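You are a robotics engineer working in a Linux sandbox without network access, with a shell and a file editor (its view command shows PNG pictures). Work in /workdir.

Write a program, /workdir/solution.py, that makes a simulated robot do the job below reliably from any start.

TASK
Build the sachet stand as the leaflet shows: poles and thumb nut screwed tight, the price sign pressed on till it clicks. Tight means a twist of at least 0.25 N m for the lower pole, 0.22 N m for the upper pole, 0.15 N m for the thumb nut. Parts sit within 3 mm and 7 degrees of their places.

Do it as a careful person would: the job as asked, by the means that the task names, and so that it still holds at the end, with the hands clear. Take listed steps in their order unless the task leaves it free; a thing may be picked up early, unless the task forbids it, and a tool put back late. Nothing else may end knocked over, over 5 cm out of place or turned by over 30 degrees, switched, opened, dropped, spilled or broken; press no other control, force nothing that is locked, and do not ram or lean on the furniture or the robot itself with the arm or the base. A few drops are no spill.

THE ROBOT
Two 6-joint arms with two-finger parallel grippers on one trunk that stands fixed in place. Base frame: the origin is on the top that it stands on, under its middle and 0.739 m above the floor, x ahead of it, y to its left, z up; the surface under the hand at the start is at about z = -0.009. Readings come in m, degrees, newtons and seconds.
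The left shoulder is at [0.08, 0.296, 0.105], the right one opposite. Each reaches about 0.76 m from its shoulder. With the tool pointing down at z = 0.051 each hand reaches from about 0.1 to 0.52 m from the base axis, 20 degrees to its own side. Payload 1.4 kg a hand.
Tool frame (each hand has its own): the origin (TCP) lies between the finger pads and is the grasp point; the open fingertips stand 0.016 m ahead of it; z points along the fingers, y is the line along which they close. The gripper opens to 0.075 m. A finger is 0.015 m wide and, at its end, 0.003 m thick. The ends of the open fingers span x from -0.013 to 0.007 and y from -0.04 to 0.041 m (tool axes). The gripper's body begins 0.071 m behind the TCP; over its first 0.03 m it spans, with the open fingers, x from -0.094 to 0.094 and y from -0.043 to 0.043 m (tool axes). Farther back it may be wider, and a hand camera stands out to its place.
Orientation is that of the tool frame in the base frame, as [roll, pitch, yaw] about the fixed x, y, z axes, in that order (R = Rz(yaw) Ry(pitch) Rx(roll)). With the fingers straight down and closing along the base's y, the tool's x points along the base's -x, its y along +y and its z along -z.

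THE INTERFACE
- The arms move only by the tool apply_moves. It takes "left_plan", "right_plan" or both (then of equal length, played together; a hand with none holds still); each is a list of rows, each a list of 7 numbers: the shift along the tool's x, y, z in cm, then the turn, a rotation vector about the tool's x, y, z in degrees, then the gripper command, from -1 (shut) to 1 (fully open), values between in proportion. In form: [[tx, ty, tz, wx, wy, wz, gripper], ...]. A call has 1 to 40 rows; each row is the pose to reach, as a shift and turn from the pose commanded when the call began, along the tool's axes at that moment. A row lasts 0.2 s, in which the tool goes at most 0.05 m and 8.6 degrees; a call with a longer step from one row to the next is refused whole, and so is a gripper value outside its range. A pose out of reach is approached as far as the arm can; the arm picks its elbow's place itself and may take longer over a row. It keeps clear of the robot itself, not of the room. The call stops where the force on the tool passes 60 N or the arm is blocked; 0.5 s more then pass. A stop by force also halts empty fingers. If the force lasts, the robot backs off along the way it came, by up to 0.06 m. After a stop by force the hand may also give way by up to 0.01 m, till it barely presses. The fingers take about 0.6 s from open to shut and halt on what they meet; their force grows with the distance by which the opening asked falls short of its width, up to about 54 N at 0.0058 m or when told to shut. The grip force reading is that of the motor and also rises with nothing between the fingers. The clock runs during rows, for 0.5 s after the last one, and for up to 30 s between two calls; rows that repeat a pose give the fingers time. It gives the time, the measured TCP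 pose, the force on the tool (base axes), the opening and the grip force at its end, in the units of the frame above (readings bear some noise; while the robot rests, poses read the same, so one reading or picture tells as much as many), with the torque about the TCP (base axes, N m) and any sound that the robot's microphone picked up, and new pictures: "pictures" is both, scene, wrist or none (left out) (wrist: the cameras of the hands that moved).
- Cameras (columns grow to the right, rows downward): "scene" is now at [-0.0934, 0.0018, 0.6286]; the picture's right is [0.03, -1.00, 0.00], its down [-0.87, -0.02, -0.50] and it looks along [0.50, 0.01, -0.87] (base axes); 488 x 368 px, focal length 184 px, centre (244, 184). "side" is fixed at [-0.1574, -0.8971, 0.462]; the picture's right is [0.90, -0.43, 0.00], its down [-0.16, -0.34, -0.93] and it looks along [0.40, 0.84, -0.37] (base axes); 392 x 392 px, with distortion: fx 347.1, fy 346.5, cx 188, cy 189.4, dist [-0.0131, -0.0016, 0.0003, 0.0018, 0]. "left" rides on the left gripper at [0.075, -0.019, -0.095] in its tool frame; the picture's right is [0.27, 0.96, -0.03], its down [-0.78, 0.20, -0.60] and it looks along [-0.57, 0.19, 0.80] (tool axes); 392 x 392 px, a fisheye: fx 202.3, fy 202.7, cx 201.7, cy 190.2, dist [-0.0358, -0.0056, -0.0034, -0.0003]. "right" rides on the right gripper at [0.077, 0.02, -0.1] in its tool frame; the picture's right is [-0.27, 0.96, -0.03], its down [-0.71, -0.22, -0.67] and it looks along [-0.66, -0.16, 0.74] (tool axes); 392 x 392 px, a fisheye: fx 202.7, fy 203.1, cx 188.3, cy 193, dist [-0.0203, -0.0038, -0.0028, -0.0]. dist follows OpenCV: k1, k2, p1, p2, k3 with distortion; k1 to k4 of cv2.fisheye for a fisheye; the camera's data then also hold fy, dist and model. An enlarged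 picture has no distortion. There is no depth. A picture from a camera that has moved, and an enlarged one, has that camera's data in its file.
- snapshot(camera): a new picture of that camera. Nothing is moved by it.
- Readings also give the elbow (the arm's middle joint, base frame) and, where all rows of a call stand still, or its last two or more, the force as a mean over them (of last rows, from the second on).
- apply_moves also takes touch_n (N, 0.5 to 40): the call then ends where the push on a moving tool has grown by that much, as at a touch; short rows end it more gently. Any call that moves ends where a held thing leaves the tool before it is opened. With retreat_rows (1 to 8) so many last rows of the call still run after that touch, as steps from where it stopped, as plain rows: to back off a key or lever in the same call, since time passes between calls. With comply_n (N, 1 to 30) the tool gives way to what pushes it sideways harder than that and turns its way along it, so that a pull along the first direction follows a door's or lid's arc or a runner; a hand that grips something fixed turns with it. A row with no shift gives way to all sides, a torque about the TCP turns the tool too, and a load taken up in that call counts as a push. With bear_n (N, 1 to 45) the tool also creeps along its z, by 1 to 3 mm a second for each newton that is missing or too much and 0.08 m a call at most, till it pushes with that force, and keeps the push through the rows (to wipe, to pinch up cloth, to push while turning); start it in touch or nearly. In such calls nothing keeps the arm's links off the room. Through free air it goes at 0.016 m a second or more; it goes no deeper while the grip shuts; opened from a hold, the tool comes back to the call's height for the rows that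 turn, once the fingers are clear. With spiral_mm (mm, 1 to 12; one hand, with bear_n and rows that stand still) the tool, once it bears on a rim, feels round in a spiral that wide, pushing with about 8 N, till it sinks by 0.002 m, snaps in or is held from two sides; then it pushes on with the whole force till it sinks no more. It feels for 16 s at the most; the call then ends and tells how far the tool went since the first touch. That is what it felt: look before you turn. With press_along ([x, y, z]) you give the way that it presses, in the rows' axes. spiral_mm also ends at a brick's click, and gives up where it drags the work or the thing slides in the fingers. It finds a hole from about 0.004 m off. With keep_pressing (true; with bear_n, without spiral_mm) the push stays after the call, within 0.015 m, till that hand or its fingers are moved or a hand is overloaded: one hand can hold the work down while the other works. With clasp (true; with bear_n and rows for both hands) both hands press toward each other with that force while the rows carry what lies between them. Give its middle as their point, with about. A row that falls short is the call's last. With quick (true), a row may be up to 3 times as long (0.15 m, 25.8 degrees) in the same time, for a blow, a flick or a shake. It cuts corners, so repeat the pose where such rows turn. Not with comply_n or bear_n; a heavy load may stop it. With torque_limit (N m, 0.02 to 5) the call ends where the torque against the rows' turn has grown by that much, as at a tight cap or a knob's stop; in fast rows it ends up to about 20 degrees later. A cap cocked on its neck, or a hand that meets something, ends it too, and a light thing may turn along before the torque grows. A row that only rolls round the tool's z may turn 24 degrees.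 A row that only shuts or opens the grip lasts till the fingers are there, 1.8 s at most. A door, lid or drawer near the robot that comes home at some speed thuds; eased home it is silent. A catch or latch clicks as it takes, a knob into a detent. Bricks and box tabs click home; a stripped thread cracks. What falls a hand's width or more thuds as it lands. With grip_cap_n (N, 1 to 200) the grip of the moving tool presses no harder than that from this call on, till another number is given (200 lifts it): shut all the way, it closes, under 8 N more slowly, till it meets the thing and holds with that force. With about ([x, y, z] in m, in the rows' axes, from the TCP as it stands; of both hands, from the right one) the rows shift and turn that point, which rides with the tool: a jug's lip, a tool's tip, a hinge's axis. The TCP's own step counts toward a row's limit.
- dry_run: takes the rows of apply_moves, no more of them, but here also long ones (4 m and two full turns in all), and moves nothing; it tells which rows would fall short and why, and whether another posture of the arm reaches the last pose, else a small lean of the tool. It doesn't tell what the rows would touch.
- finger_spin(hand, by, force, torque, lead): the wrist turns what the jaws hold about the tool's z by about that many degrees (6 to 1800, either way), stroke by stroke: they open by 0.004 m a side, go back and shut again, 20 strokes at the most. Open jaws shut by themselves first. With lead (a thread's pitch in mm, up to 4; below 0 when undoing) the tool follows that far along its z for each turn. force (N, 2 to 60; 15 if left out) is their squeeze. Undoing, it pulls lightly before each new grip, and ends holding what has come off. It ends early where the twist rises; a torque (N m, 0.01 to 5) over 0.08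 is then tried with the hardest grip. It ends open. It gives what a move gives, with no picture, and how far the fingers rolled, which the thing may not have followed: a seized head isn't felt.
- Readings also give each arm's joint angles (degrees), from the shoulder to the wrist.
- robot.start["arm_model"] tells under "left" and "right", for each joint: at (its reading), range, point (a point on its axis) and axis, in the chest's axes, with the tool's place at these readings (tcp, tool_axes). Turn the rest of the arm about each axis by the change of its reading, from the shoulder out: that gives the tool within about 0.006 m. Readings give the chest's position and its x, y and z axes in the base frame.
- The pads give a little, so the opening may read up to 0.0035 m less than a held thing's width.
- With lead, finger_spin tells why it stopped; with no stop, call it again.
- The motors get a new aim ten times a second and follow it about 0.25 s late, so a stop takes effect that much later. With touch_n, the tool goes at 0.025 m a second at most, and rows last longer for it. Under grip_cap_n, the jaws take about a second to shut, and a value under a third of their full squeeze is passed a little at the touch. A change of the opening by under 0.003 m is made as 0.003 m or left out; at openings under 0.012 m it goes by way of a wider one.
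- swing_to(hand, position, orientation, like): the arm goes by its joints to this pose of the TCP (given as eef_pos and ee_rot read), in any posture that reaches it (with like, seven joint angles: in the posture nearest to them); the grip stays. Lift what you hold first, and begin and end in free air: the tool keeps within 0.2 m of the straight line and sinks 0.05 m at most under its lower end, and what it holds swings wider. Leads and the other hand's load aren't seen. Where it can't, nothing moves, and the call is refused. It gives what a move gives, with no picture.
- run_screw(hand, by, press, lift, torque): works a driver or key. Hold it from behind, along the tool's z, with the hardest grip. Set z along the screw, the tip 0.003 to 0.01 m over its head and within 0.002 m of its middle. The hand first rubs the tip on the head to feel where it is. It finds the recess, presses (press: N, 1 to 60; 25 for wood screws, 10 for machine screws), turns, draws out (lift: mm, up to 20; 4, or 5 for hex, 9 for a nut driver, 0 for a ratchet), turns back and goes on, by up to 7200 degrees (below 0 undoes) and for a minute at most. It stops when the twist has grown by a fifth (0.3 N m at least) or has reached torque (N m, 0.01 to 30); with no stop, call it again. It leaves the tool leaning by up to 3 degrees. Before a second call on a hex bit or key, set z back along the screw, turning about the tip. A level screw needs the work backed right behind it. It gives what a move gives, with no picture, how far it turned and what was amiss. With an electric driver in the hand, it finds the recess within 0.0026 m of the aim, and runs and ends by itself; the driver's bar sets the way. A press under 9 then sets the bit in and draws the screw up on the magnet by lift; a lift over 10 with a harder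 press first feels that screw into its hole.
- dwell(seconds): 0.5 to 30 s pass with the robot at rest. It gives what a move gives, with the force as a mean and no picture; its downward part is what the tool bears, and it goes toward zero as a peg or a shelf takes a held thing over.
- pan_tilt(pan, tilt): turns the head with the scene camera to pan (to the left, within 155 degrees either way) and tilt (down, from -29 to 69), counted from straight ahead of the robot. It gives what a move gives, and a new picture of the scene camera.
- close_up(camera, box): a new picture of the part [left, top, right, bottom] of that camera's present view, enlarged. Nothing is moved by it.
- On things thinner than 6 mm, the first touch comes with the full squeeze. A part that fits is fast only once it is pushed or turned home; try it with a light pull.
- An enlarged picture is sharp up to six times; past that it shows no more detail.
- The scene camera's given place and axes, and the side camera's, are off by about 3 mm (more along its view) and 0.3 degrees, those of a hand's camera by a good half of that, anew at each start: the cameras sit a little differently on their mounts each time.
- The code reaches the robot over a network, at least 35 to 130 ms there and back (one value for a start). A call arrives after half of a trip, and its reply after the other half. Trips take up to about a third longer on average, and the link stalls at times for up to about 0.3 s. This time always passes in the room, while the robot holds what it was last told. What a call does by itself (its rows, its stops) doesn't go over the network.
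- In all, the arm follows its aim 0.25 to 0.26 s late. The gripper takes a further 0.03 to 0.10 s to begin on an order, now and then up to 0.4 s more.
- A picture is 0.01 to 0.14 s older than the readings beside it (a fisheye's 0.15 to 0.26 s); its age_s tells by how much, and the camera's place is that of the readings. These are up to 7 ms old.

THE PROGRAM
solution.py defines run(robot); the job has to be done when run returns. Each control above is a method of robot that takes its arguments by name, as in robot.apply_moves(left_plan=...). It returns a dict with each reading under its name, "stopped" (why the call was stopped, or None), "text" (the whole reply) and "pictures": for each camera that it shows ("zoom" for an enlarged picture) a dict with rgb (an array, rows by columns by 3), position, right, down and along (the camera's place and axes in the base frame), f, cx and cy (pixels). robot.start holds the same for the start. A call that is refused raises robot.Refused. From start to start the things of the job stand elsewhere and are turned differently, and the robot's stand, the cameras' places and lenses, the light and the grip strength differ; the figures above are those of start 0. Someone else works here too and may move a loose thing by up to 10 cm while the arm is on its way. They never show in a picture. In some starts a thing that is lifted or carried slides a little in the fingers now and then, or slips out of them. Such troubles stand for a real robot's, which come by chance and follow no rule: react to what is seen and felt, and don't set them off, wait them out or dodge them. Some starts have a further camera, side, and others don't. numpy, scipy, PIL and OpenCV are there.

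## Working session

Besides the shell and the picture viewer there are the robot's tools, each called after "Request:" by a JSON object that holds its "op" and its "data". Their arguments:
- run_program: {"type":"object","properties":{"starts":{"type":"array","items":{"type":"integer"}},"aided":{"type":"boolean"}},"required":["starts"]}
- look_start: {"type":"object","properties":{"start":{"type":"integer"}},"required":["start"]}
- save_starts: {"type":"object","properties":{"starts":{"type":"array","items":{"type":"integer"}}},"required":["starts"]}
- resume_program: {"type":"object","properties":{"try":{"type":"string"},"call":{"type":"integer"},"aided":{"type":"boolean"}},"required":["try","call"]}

Start 0 reads:
t: 0.0
left_eef_pos: [0.3879, 0.2216, 0.1245]
left_ee_rot: [-179.5, -0.4, 179.7]
left_contact_force: [-0.3, 0.3, 0.0]
left_ft_torque: [0.02, 0.01, -0.02]
left_grip_width: 0.075
left_grip_force: 0.0
left_joint angles: [11.7, 24.5, 0.0, 74.8, 80.9, 89.5, 11.4]
left_elbow: [0.1869, 0.274, 0.3448]
right_eef_pos: [0.3987, -0.2948, 0.1289]
right_ee_rot: [179.4, -0.9, 179.7]
right_contact_force: [0.3, -0.1, 0.3]
right_ft_torque: [0.02, 0.04, -0.01]
right_grip_width: 0.075
right_grip_force: 0.0
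right_joint angles: [0.5, 26.0, 0.0, 71.8, 83.1, 89.3, 0.8]
right_elbow: [0.196, -0.2989, 0.3421]
chest position: [-0.0001, -0.0, 0.1051]
chest axes: [[1.0, 0.0, 0.0], [0.0, 1.0, 0.0], [0.0, 0.0, 1.0]]
head pan, tilt: [1.6, 60.0]
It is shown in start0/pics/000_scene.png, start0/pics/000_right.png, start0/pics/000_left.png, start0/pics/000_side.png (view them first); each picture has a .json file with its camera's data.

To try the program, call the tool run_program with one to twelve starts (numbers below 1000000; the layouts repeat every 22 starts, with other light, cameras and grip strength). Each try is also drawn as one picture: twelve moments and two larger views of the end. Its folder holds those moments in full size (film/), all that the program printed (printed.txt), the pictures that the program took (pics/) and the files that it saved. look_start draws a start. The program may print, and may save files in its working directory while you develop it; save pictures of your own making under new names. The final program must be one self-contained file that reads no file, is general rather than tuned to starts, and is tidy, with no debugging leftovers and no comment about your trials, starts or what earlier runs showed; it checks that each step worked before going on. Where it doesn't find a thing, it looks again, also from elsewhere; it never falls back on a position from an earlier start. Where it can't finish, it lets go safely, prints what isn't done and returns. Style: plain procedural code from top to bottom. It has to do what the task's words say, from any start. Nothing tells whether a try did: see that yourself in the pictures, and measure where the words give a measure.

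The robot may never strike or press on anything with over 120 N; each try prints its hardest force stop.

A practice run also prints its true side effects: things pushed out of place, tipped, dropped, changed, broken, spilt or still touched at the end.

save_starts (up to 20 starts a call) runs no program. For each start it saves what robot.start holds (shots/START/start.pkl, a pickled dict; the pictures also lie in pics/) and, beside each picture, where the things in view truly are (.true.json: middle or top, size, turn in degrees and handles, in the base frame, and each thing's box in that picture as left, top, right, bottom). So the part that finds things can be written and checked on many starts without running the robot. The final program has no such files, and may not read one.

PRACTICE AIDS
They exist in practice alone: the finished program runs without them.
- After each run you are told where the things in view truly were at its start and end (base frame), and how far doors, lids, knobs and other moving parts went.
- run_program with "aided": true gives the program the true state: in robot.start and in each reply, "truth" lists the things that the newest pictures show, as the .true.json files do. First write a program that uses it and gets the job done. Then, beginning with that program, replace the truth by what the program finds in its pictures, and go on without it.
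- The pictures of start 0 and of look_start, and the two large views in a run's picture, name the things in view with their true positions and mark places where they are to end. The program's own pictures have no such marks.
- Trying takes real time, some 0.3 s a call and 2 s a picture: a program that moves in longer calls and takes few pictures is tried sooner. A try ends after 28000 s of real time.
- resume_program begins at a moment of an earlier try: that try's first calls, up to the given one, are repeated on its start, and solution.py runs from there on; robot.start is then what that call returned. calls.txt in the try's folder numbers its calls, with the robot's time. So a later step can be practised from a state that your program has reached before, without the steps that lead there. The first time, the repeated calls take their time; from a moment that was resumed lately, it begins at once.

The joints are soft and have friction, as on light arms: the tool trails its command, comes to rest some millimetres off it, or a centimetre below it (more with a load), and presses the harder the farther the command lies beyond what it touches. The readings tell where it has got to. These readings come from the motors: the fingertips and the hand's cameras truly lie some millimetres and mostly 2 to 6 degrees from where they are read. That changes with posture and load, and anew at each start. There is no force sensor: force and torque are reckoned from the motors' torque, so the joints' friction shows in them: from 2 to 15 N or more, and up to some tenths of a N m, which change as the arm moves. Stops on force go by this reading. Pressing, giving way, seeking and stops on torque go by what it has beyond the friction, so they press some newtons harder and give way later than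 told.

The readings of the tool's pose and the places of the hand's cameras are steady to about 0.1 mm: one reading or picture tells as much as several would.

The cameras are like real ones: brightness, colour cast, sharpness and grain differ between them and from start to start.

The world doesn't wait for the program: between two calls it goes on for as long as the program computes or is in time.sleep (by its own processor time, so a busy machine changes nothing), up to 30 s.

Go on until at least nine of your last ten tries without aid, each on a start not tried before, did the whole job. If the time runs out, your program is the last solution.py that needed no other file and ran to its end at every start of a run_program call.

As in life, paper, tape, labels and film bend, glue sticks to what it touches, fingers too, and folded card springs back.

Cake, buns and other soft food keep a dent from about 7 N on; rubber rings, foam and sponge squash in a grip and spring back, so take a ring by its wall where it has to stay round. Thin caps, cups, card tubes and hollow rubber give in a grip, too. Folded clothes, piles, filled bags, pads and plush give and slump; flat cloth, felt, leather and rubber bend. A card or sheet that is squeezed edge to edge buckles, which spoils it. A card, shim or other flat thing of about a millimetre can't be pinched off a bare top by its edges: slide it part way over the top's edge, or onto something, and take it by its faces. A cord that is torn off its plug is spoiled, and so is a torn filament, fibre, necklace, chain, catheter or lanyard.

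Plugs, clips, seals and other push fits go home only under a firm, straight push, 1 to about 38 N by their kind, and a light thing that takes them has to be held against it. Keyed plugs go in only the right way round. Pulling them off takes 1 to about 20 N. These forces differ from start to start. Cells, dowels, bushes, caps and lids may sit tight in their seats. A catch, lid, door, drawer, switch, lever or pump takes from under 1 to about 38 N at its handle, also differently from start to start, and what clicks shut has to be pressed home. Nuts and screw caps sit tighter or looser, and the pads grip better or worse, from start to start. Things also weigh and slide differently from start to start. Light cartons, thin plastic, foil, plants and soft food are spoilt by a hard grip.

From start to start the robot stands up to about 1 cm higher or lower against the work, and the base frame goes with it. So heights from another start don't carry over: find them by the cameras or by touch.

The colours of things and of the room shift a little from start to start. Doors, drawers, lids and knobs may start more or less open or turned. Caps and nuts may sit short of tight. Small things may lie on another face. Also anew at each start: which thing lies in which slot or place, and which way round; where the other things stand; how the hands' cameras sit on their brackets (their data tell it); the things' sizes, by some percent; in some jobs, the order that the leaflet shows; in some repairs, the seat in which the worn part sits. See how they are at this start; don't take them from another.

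```bash
cd /workdir && ls -laR . | head -60 && cat start0/pics/*.json && nproc && free -g && python3 -V
```

```text
.:
total 16
drwxr-xr-x  4 agent agent 4096 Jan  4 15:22 .
drwxr-xr-x 22 root  root  4096 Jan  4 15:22 ..
drwxr-xr-x  2 agent agent 4096 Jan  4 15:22 pics
drwxr-xr-x  3 agent agent 4096 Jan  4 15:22 start0

./pics:
total 8
drwxr-xr-x 2 agent agent 4096 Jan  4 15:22 .
drwxr-xr-x 4 agent agent 4096 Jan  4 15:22 ..

./start0:
total 12
drwxr-xr-x 3 agent agent 4096 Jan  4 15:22 .
drwxr-xr-x 4 agent agent 4096 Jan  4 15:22 ..
drwxr-xr-x 2 agent agent 4096 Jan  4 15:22 pics

./start0/pics:
total 904
drwxr-xr-x 2 agent agent   4096 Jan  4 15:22 .
drwxr-xr-x 3 agent agent   4096 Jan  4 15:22 ..
-rw-r--r-- 1 agent agent    275 Jan  1  1970 000_left.json
-rw-r--r-- 1 agent agent 194662 Jan  1  1970 000_left.png
-rw-r--r-- 1 agent agent    274 Jan  1  1970 000_right.json
-rw-r--r-- 1 agent agent 186793 Jan  1  1970 000_right.png
-rw-r--r-- 1 agent agent    199 Jan  1  1970 000_scene.json
-rw-r--r-- 1 agent agent 302223 Jan  1  1970 000_scene.png
-rw-r--r-- 1 agent agent    278 Jan  1  1970 000_side.json
-rw-r--r-- 1 agent agent 211212 Jan  1  1970 000_side.png
{"position": [0.3129, 0.2036, 0.221], "right": [-0.2665, 0.9634, 0.0279], "down": [0.7823, 0.1994, 0.5901], "along": [0.5629, 0.1791, -0.8068], "f": 202.3, "cx": 201.7, "cy": 190.2, "fy": 202.7, "dist": [-0.0358, -0.0056, -0.0034, -0.0003], "model": "fisheye", "age_s": 0.22}{"position": [0.3235, -0.2764, 0.2301], "right": [0.2717, 0.9616, 0.038], "down": [0.7142, -0.228, 0.6617], "along": [0.6451, -0.1526, -0.7488], "f": 202.7, "cx": 188.3, "cy": 193.0, "fy": 203.1, "dist": [-0.0203, -0.0038, -0.0028, -0.0], "model": "fisheye", "age_s": 0.241}{"position": [-0.0934, 0.0018, 0.6286], "right": [0.0281, -0.9996, 0.0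], "down": [-0.8659, -0.0244, -0.4996], "along": [0.4994, 0.0141, -0.8663], "f": 184.4, "cx": 244.0, "cy": 184.0, "age_s": 0.044}{"position": [-0.1574, -0.8971, 0.462], "right": [0.9046, -0.4262, 0.0], "down": [-0.1593, -0.3382, -0.9275], "along": [0.3953, 0.8391, -0.3738], "f": 347.1, "cx": 188.0, "cy": 189.4, "fy": 346.5, "dist": [-0.0131, -0.0016, 0.0003, 0.0018, 0], "model": "radial", "age_s": 0.103}2
               total        used        free      shared  buff/cache   available
Mem:               3           0           3           0           0           3
Swap:              0           0           0
Python 3.13.15
```

View /workdir/start0/pics/000_scene.png

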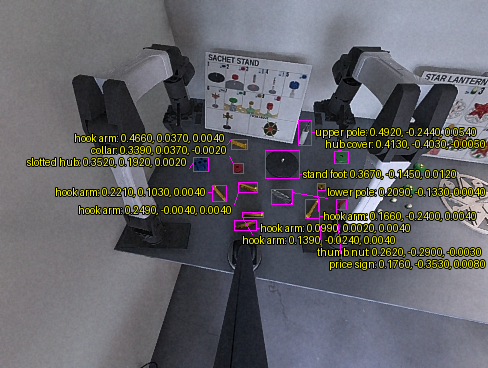

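View /workdir/start0/pics/000_right.png

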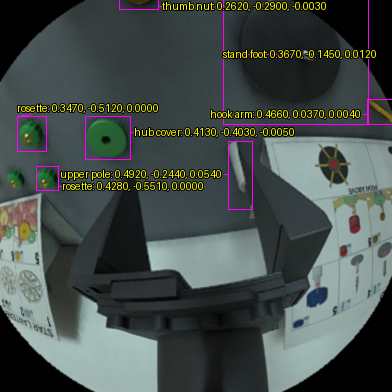

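View /workdir/start0/pics/000_left.png

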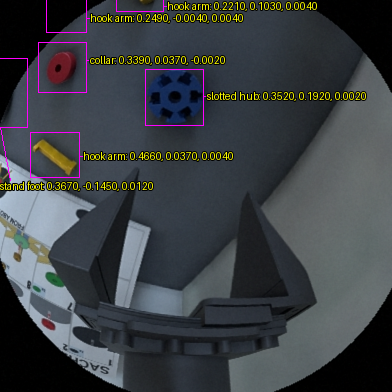

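View /workdir/start0/pics/000_side.png

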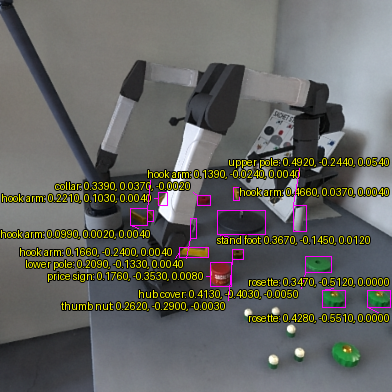

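```bash
cd /workdir && cat > solution.py <<'EOF'
import numpy as np, json
from PIL import Image
def run(robot):
    s = robot.start
    for k,v in s.items():
        if k!='pictures': print(k, v)
    print(dir(robot))
    for i,box in enumerate([[200,45,315,150],[200,48,260,100],[255,48,315,100],[200,88,260,145],[255,88,315,145],[190,130,270,200],[260,115,355,200],[200,175,280,240],[270,175,360,240]]):
        r = robot.close_up(camera='scene', box=box)
        p = r['pictures']['zoom']
        print({k:v for k,v in p.items() if k!='rgb'}, p['rgb'].shape)
    print(r['text'])
EOF
```

```text
(no output)
```

Request:
{"op": "run_program", "data": {"starts": [0], "aided": true}}

```text
start 0: the program ran to its end; ended at 1 s after 9 calls; force stops 0; side effects: none; picture: runs/001_start0/film.png
truly, at the start (base frame, m): stand foot middle [0.367, -0.145, 0.012], turned 101.0 degrees; collar middle [0.339, 0.037, -0.002], turned -59.0 degrees; slotted hub middle [0.352, 0.192, 0.002], turned -12.0 degrees; hook arm middle [0.099, 0.002, 0.004], turned 108.0 degrees; hook arm middle [0.166, -0.24, 0.004], turned -36.0 degrees; hook arm middle [0.249, -0.004, 0.004], turned -110.0 degrees; hook arm middle [0.221, 0.103, 0.004], turned -138.0 degrees; hook arm middle [0.139, -0.024, 0.004], turned -87.0 degrees; hook arm middle [0.466, 0.037, 0.004], turned -115.0 degrees; hub cover middle [0.413, -0.403, -0.005], turned 106.0 degrees; lower pole middle [0.209, -0.133, 0.004], turned -123.0 degrees; upper pole middle [0.492, -0.244, 0.054], turned -118.0 degrees; thumb nut middle [0.262, -0.29, -0.003], turned 159.0 degrees; price sign middle [0.176, -0.353, 0.008], turned 105.0 degrees; rosette middle [0.347, -0.512, 0.0], turned -44.0 degrees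; rosette middle [0.428, -0.551, 0.0], turned -125.0 degrees
truly, at the end (base frame, m): stand foot middle [0.367, -0.145, 0.012], turned 101.0 degrees; collar middle [0.339, 0.037, -0.002], turned -59.0 degrees; slotted hub middle [0.352, 0.192, 0.002], turned -12.0 degrees; hook arm middle [0.099, 0.002, 0.004], turned 108.0 degrees; hook arm middle [0.166, -0.24, 0.004], turned -36.0 degrees; hook arm middle [0.249, -0.004, 0.004], turned -110.0 degrees; hook arm middle [0.221, 0.103, 0.004], turned -138.0 degrees; hook arm middle [0.139, -0.024, 0.004], turned -87.0 degrees; hook arm middle [0.466, 0.037, 0.004], turned -115.0 degrees; hub cover middle [0.413, -0.403, -0.005], turned 106.0 degrees; lower pole middle [0.209, -0.133, 0.004], turned -123.0 degrees; upper pole middle [0.492, -0.244, 0.054], turned -118.0 degrees; thumb nut middle [0.262, -0.29, -0.003], turned 159.0 degrees; price sign middle [0.176, -0.353, 0.008], turned 105.0 degrees; rosette middle [0.347, -0.512, 0.0], turned -44.0 degrees; rosette middle [0.428, -0.551, 0.0], turned -125.0 degrees
 '__ne__', '__new__', '__reduce__', '__reduce_ex__', '__repr__', '__setattr__', '__sizeof__', '__static_attributes__', '__str__', '__subclasshook__', '__weakref__', '_answer', '_n', 'start']
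{'position': array([-0.0934,  0.0018,  0.6286]), 'right': array([ 0.0281, -0.9996,  0.    ]), 'down': array([-0.8659, -0.0244, -0.4996]), 'along': array([ 0.4994,  0.0141, -0.8663]), 'f': 646.4, 'cx': 196.7, 'cy': 487.2, 'age_s': 0.032} (368, 488, 3)
{'position': array([-0.0934,  0.0018,  0.6286]), 'right': array([ 0.0281, -0.9996,  0.    ]), 'down': array([-0.8659, -0.0244, -0.4996]), 'along': array([ 0.4994,  0.0141, -0.8663]), 'f': 1305.2, 'cx': 343.1, 'cy': 962.5, 'age_s': 0.046} (368, 488, 3)
{'position': array([-0.0934,  0.0018,  0.6286]), 'right': array([ 0.0281, -0.9996,  0.    ]), 'down': array([-0.8659, -0.0244, -0.4996]), 'along': array([ 0.4994,  0.0141, -0.8663]), 'f': 1305.2, 'cx': -46.2, 'cy': 962.5, 'age_s': 0.036} (368, 488, 3)
{'position': array([-0.0934,  0.0018,  0.6286]), 'right': array([ 0.0281, -0.9996,  0.    ]), 'down': array([-0.8659, -0.0244, -0.4996]), 'along': array([ 0.4994,  0.0141, -0.8663]), 'f': 1190.7, 'cx': 334.4, 'cy': 619.8, 'age_s': 0.026} (368, 488, 3)
{'position': array([-0.0934,  0.0018,  0.6286]), 'right': array([ 0.0281, -0.9996,  0.    ]), 'down': array([-0.8659, -0.0244, -0.4996]), 'along': array([ 0.4994,  0.0141, -0.8663]), 'f': 1190.7, 'cx': -20.7, 'cy': 619.8, 'age_s': 0.04} (368, 488, 3)
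{'position': array([-0.0934,  0.0018,  0.6286]), 'right': array([ 0.0281, -0.9996,  0.    ]), 'down': array([-0.8659, -0.0244, -0.4996]), 'along': array([ 0.4994,  0.0141, -0.8663]), 'f': 969.6, 'cx': 317.6, 'cy': 283.9, 'age_s': 0.054} (368, 488, 3)
{'position': array([-0.0934,  0.0018,  0.6286]), 'right': array([ 0.0281, -0.9996,  0.    ]), 'down': array([-0.8659, -0.0244, -0.4996]), 'along': array([ 0.4994,  0.0141, -0.8663]), 'f': 798.5, 'cx': -30.9, 'cy': 298.7, 'age_s': 0.054} (368, 488, 3)
{'position': array([-0.0934,  0.0018,  0.6286]), 'right': array([ 0.0281, -0.9996,  0.    ]), 'down': array([-0.8659, -0.0244, -0.4996]), 'along': array([ 0.4994,  0.0141, -0.8663]), 'f': 1044.2, 'cx': 266.6, 'cy': 51.0, 'age_s': 0.034} (368, 488, 3)
{'position': array([-0.0934,  0.0018,  0.6286]), 'right': array([ 0.0281, -0.9996,  0.    ]), 'down': array([-0.8659, -0.0244, -0.4996]), 'along': array([ 0.4994,  0.0141, -0.8663]), 'f': 1000.0, 'cx': -141.0, 'cy': 56.6, 'age_s': 0.025} (368, 488, 3)
5.42 times; it has an f, cx and cy of its own
```

Request:
{"op": "save_starts", "data": {"starts": [0,1,2,3,4,5,6,7,8,9,10,11]}}

```text
shots/0: start.pkl, pics/000_scene.true.json, pics/000_right.true.json, pics/000_left.true.json, pics/000_side.true.json
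shots/1: start.pkl, pics/000_scene.true.json, pics/000_right.true.json, pics/000_left.true.json, pics/000_side.true.json
shots/2: start.pkl, pics/000_scene.true.json, pics/000_right.true.json, pics/000_left.true.json, pics/000_side.true.json
shots/3: start.pkl, pics/000_scene.true.json, pics/000_right.true.json, pics/000_left.true.json, pics/000_side.true.json
shots/4: start.pkl, pics/000_scene.true.json, pics/000_right.true.json, pics/000_left.true.json, pics/000_side.true.json
shots/5: start.pkl, pics/000_scene.true.json, pics/000_right.true.json, pics/000_left.true.json, pics/000_side.true.json
shots/6: start.pkl, pics/000_scene.true.json, pics/000_right.true.json, pics/000_left.true.json, pics/000_side.true.json
shots/7: start.pkl, pics/000_scene.true.json, pics/000_right.true.json, pics/000_left.true.json, pics/000_side.true.json
shots/8: start.pkl, pics/000_scene.true.json, pics/000_right.true.json, pics/000_left.true.json, pics/000_side.true.json
shots/9: start.pkl, pics/000_scene.true.json, pics/000_right.true.json, pics/000_left.true.json, pics/000_side.true.json
shots/10: start.pkl, pics/000_scene.true.json, pics/000_right.true.json, pics/000_left.true.json, pics/000_side.true.json
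shots/11: start.pkl, pics/000_scene.true.json, pics/000_right.true.json, pics/000_left.true.json, pics/000_side.true.json
```

```bash
cd /workdir && ls -R runs/001_start0 shots/1; cat runs/001_start0/printed.txt | cut -c1-9000 | head -40; cat runs/001_start0/calls.txt; cat shots/0/pics/000_scene.true.json
```

```text
runs/001_start0:
calls.txt
film
film.png
pics
printed.txt
solution.py

runs/001_start0/film:
00_0s.png
01_0s.png
02_0s.png
03_0s.png
04_0s.png
05_0s.png
06_1s.png
07_1s.png
08_1s.png
09_1s.png
10_1s.png
11_1s.png

runs/001_start0/pics:
000_left.json
000_left.png
000_right.json
000_right.png
000_scene.json
000_scene.png
000_side.json
000_side.png
001_zoom.json
001_zoom.png
002_zoom.json
002_zoom.png
003_zoom.json
003_zoom.png
004_zoom.json
004_zoom.png
005_zoom.json
005_zoom.png
006_zoom.json
006_zoom.png
007_zoom.json
007_zoom.png
008_zoom.json
008_zoom.png
009_zoom.json
009_zoom.png

shots/1:
pics
start.pkl

shots/1/pics:
000_left.json
000_left.png
000_left.true.json
000_right.json
000_right.png
000_right.true.json
000_scene.json
000_scene.png
000_scene.true.json
000_side.json
000_side.png
000_side.true.json
stopped None
text t: 0.0
left_eef_pos: [0.3879, 0.2216, 0.1245]
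left_ee_rot: [-179.5, -0.4, 179.7]
left_contact_force: [-0.3, 0.3, 0.0]
left_ft_torque: [0.02, 0.01, -0.02]
left_grip_width: 0.075
left_grip_force: 0.0
left_joint angles: [11.7, 24.5, 0.0, 74.8, 80.9, 89.5, 11.4]
left_elbow: [0.1869, 0.274, 0.3448]
right_eef_pos: [0.3987, -0.2948, 0.1289]
right_ee_rot: [179.4, -0.9, 179.7]
right_contact_force: [0.3, -0.1, 0.3]
right_ft_torque: [0.02, 0.04, -0.01]
right_grip_width: 0.075
right_grip_force: 0.0
right_joint angles: [0.5, 26.0, 0.0, 71.8, 83.1, 89.3, 0.8]
right_elbow: [0.196, -0.2989, 0.3421]
chest position: [-0.0001, -0.0, 0.1051]
chest axes: [[1.0, 0.0, 0.0], [0.0, 1.0, 0.0], [0.0, 0.0, 1.0]]
head pan, tilt: [1.6, 60.0]
t 0.0
left_eef_pos [0.3879, 0.2216, 0.1245]
left_ee_rot [-179.5, -0.4, 179.7]
left_contact_force [-0.3, 0.3, 0.0]
left_ft_torque [0.02, 0.01, -0.02]
left_grip_width 0.075
left_grip_force 0.0
left_joint angles [11.7, 24.5, 0.0, 74.8, 80.9, 89.5, 11.4]
left_elbow [0.1869, 0.274, 0.3448]
right_eef_pos [0.3987, -0.2948, 0.1289]
right_ee_rot [179.4, -0.9, 179.7]
right_contact_force [0.3, -0.1, 0.3]
right_ft_torque [0.02, 0.04, -0.01]
right_grip_width 0.075
right_grip_force 0.0
right_joint angles [0.5, 26.0, 0.0, 71.8, 83.1, 89.3, 0.8]
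right_elbow [0.196, -0.2989, 0.3421]
chest position [-0.0001, -0.0, 0.1051]
chest axes [[1.0, 0.0, 0.0], [0.0, 1.0, 0.0], [0.0, 0.0, 1.0]]
1 0.2 s close_up
2 0.3 s close_up
3 0.4 s close_up
4 0.5 s close_up
5 0.6 s close_up
6 0.6 s close_up
7 0.7 s close_up
8 0.8 s close_up
9 0.9 s close_up
{"time_s": 0.0, "things": [{"name": "stand foot", "centre": [0.367, -0.145, 0.012], "size": [0.139, 0.139, 0.042], "yaw": 101.0, "tilt": 0, "foot_top_z": [-0.009, 0.033], "box": [265, 150, 299, 178]}, {"name": "collar", "centre": [0.339, 0.037, -0.002], "size": [0.042, 0.042, 0.014], "yaw": -59.0, "tilt": 0, "foot_top_z": [-0.009, 0.005], "box": [233, 163, 243, 173]}, {"name": "slotted hub", "centre": [0.352, 0.192, 0.002], "size": [0.058, 0.058, 0.022], "yaw": -12.0, "tilt": 0, "foot_top_z": [-0.009, 0.013], "box": [193, 157, 208, 171]}, {"name": "hook arm", "centre": [0.099, 0.002, 0.004], "size": [0.073, 0.013, 0.026], "yaw": 108.0, "tilt": 0, "foot_top_z": [-0.009, 0.018], "box": [234, 220, 256, 230]}, {"name": "hook arm", "centre": [0.166, -0.24, 0.004], "size": [0.073, 0.013, 0.026], "yaw": -36.0, "tilt": 0, "foot_top_z": [-0.009, 0.018], "box": [305, 199, 319, 218]}, {"name": "hook arm", "centre": [0.249, -0.004, 0.004], "size": [0.073, 0.013, 0.026], "yaw": -110.0, "tilt": 0, "foot_top_z": [-0.009, 0.018], "box": [238, 182, 257, 192]}, {"name": "hook arm", "centre": [0.221, 0.103, 0.004], "size": [0.073, 0.013, 0.026], "yaw": -138.0, "tilt": 0, "foot_top_z": [-0.009, 0.018], "box": [212, 185, 226, 201]}, {"name": "hook arm", "centre": [0.139, -0.024, 0.004], "size": [0.073, 0.013, 0.026], "yaw": -87.0, "tilt": 0, "foot_top_z": [-0.009, 0.018], "box": [242, 212, 263, 217]}, {"name": "hook arm", "centre": [0.466, 0.037, 0.004], "size": [0.073, 0.013, 0.026], "yaw": -115.0, "tilt":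 0, "foot_top_z": [-0.009, 0.018], "box": [231, 139, 247, 149]}, {"name": "hub cover", "centre": [0.413, -0.403, -0.005], "size": [0.058, 0.058, 0.008], "yaw": 106.0, "tilt": 0, "foot_top_z": [-0.009, -0.001], "box": [334, 151, 348, 163]}, {"name": "lower pole", "centre": [0.209, -0.133, 0.004], "size": [0.025, 0.025, 0.083], "yaw": -123.0, "tilt": 90, "foot_top_z": [-0.009, 0.016], "box": [271, 189, 292, 204]}, {"name": "upper pole", "centre": [0.492, -0.244, 0.054], "size": [0.025, 0.025, 0.126], "yaw": -118.0, "tilt": 0, "foot_top_z": [-0.009, 0.117], "box": [298, 120, 311, 145]}, {"name": "thumb nut", "centre": [0.262, -0.29, -0.003], "size": [0.028, 0.028, 0.012], "yaw": 159.0, "tilt": 0, "foot_top_z": [-0.009, 0.003], "box": [317, 183, 325, 190]}, {"name": "price sign", "centre": [0.176, -0.353, 0.008], "size": [0.044, 0.044, 0.033], "yaw": 105.0, "tilt": 0, "foot_top_z": [-0.009, 0.024], "box": [336, 199, 346, 209]}, {"name": "rosette", "centre": [0.347, -0.512, 0.0], "size": [0.04, 0.04, 0.018], "yaw": -44.0, "tilt": 0, "foot_top_z": [-0.009, 0.01]}, {"name": "rosette", "centre": [0.428, -0.551, 0.0], "size": [0.04, 0.04, 0.018], "yaw": -125.0, "tilt": 0, "foot_top_z": [-0.009, 0.01]}]}
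```

```bash
cd /workdir && mkdir -p tmp && cat > mont.py <<'EOF'
import sys
from PIL import Image, ImageDraw
def mont(out, files, cols, scale=1.0):
    ims=[Image.open(f).convert('RGB') for f in files]
    w=max(i.width for i in ims);h=max(i.height for i in ims)
    rows=(len(ims)+cols-1)//cols
    M=Image.new('RGB',(w*cols,h*rows))
    for k,i in enumerate(ims):
        d=ImageDraw.Draw(i); d.text((2,2),'/'.join(files[k].split('/')[-3:]),fill=(255,255,0))
        M.paste(i,((k%cols)*w,(k//cols)*h))
    if scale!=1: M=M.resize((int(M.width*scale),int(M.height*scale)),Image.LANCZOS)
    M.save(out)
if __name__=='__main__':
    mont(sys.argv[1], sys.argv[4:], int(sys.argv[2]), float(sys.argv[3]))
EOF
python3 mont.py tmp/a.png 2 1.5 runs/001_start0/pics/00[2-5]_zoom.png; python3 mont.py tmp/b.png 2 1.5 runs/001_start0/pics/00[6-9]_zoom.png; sed -n 41,46p runs/001_start0/printed.txt | cut -c1-5000 | grep -v truth
```

```text
head pan, tilt [1.6, 60.0]
arm_model {'left': {'at': [11.73, 24.55, 0.0, 74.84, 80.88, 89.48, 11.44], 'range': [[-148.0, 173.0], [-88.0, 118.0], [0.0, 0.0], [2.0, 175.0], [-88.0, 88.0], [2.0, 178.0], [-118.0, 118.0]], 'point': [[0.06, 0.3, -0.0409], [0.0796, 0.2959, 0.0], [0.0796, 0.2959, 0.0], [0.187, 0.2736, 0.2402], [0.4332, 0.2225, 0.2594], [0.4716, 0.2146, 0.1852], [0.4327, 0.2223, 0.1501]], 'axis': [[0.0, 0.0, -1.0], [0.2033, 0.9791, 0.0], [0.0, 0.0, 0.0], [0.2033, 0.9791, 0.0], [0.2033, 0.9791, 0.0], [0.9791, -0.2033, -0.0046], [0.0064, 0.008, 0.9999]], 'slides': [False, False, False, False, False, False, False], 'tcp': [0.3878, 0.2215, 0.0194], 'tool_axes': [[-1.0, 0.0051, 0.0063], [0.005, 1.0, -0.008], [-0.0064, -0.008, -0.9999]]}, 'right': {'at': [0.46, 25.98, 0.0, 71.79, 83.12, 89.35, 0.77], 'range': [[-148.0, 173.0], [-88.0, 118.0], [0.0, 0.0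], [2.0, 175.0], [-88.0, 88.0], [2.0, 178.0], [-118.0, 118.0]], 'point': [[0.06, -0.3, -0.0409], [0.08, -0.2998, 0.0], [0.08, -0.2998, 0.0], [0.1956, -0.2989, 0.2374], [0.4465, -0.2968, 0.2637], [0.4848, -0.2966, 0.1891], [0.4448, -0.2965, 0.1544]], 'axis': [[0.0, 0.0, 1.0], [-0.0081, 1.0, 0.0], [0.0, 0.0, 0.0], [-0.0081, 1.0, 0.0], [-0.0081, 1.0, 0.0], [-0.9998, -0.0081, 0.0155], [-0.0156, 0.0113, -0.9998]], 'slides': [False, False, False, False, False, False, False], 'tcp': [0.3987, -0.2948, 0.0241], 'tool_axes': [[-0.9999, 0.0053, 0.0156], [0.0054, 0.9999, 0.0112], [-0.0156, 0.0113, -0.9998]]}}
['Refused', '__class__', '__copy__', '__deepcopy__', '__delattr__', '__dict__', '__dir__', '__doc__', '__eq__', '__firstlineno__', '__format__', '__ge__', '__getattr__', '__getattribute__', '__getstate__', '__gt__', '__hash__', '__init__', '__init_subclass__', '__le__', '__lt__', '__module__', '__ne__', '__new__', '__reduce__', '__reduce_ex__', '__repr__', '__setattr__', '__sizeof__', '__static_attributes__', '__str__', '__subclasshook__', '__weakref__', '_answer', '_n', 'start']
{'position': array([-0.0934,  0.0018,  0.6286]), 'right': array([ 0.0281, -0.9996,  0.    ]), 'down': array([-0.8659, -0.0244, -0.4996]), 'along': array([ 0.4994,  0.0141, -0.8663]), 'f': 646.4, 'cx': 196.7, 'cy': 487.2, 'age_s': 0.032} (368, 488, 3)
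{'position': array([-0.0934,  0.0018,  0.6286]), 'right': array([ 0.0281, -0.9996,  0.    ]), 'down': array([-0.8659, -0.0244, -0.4996]), 'along': array([ 0.4994,  0.0141, -0.8663]), 'f': 1305.2, 'cx': 343.1, 'cy': 962.5, 'age_s': 0.046} (368, 488, 3)
```

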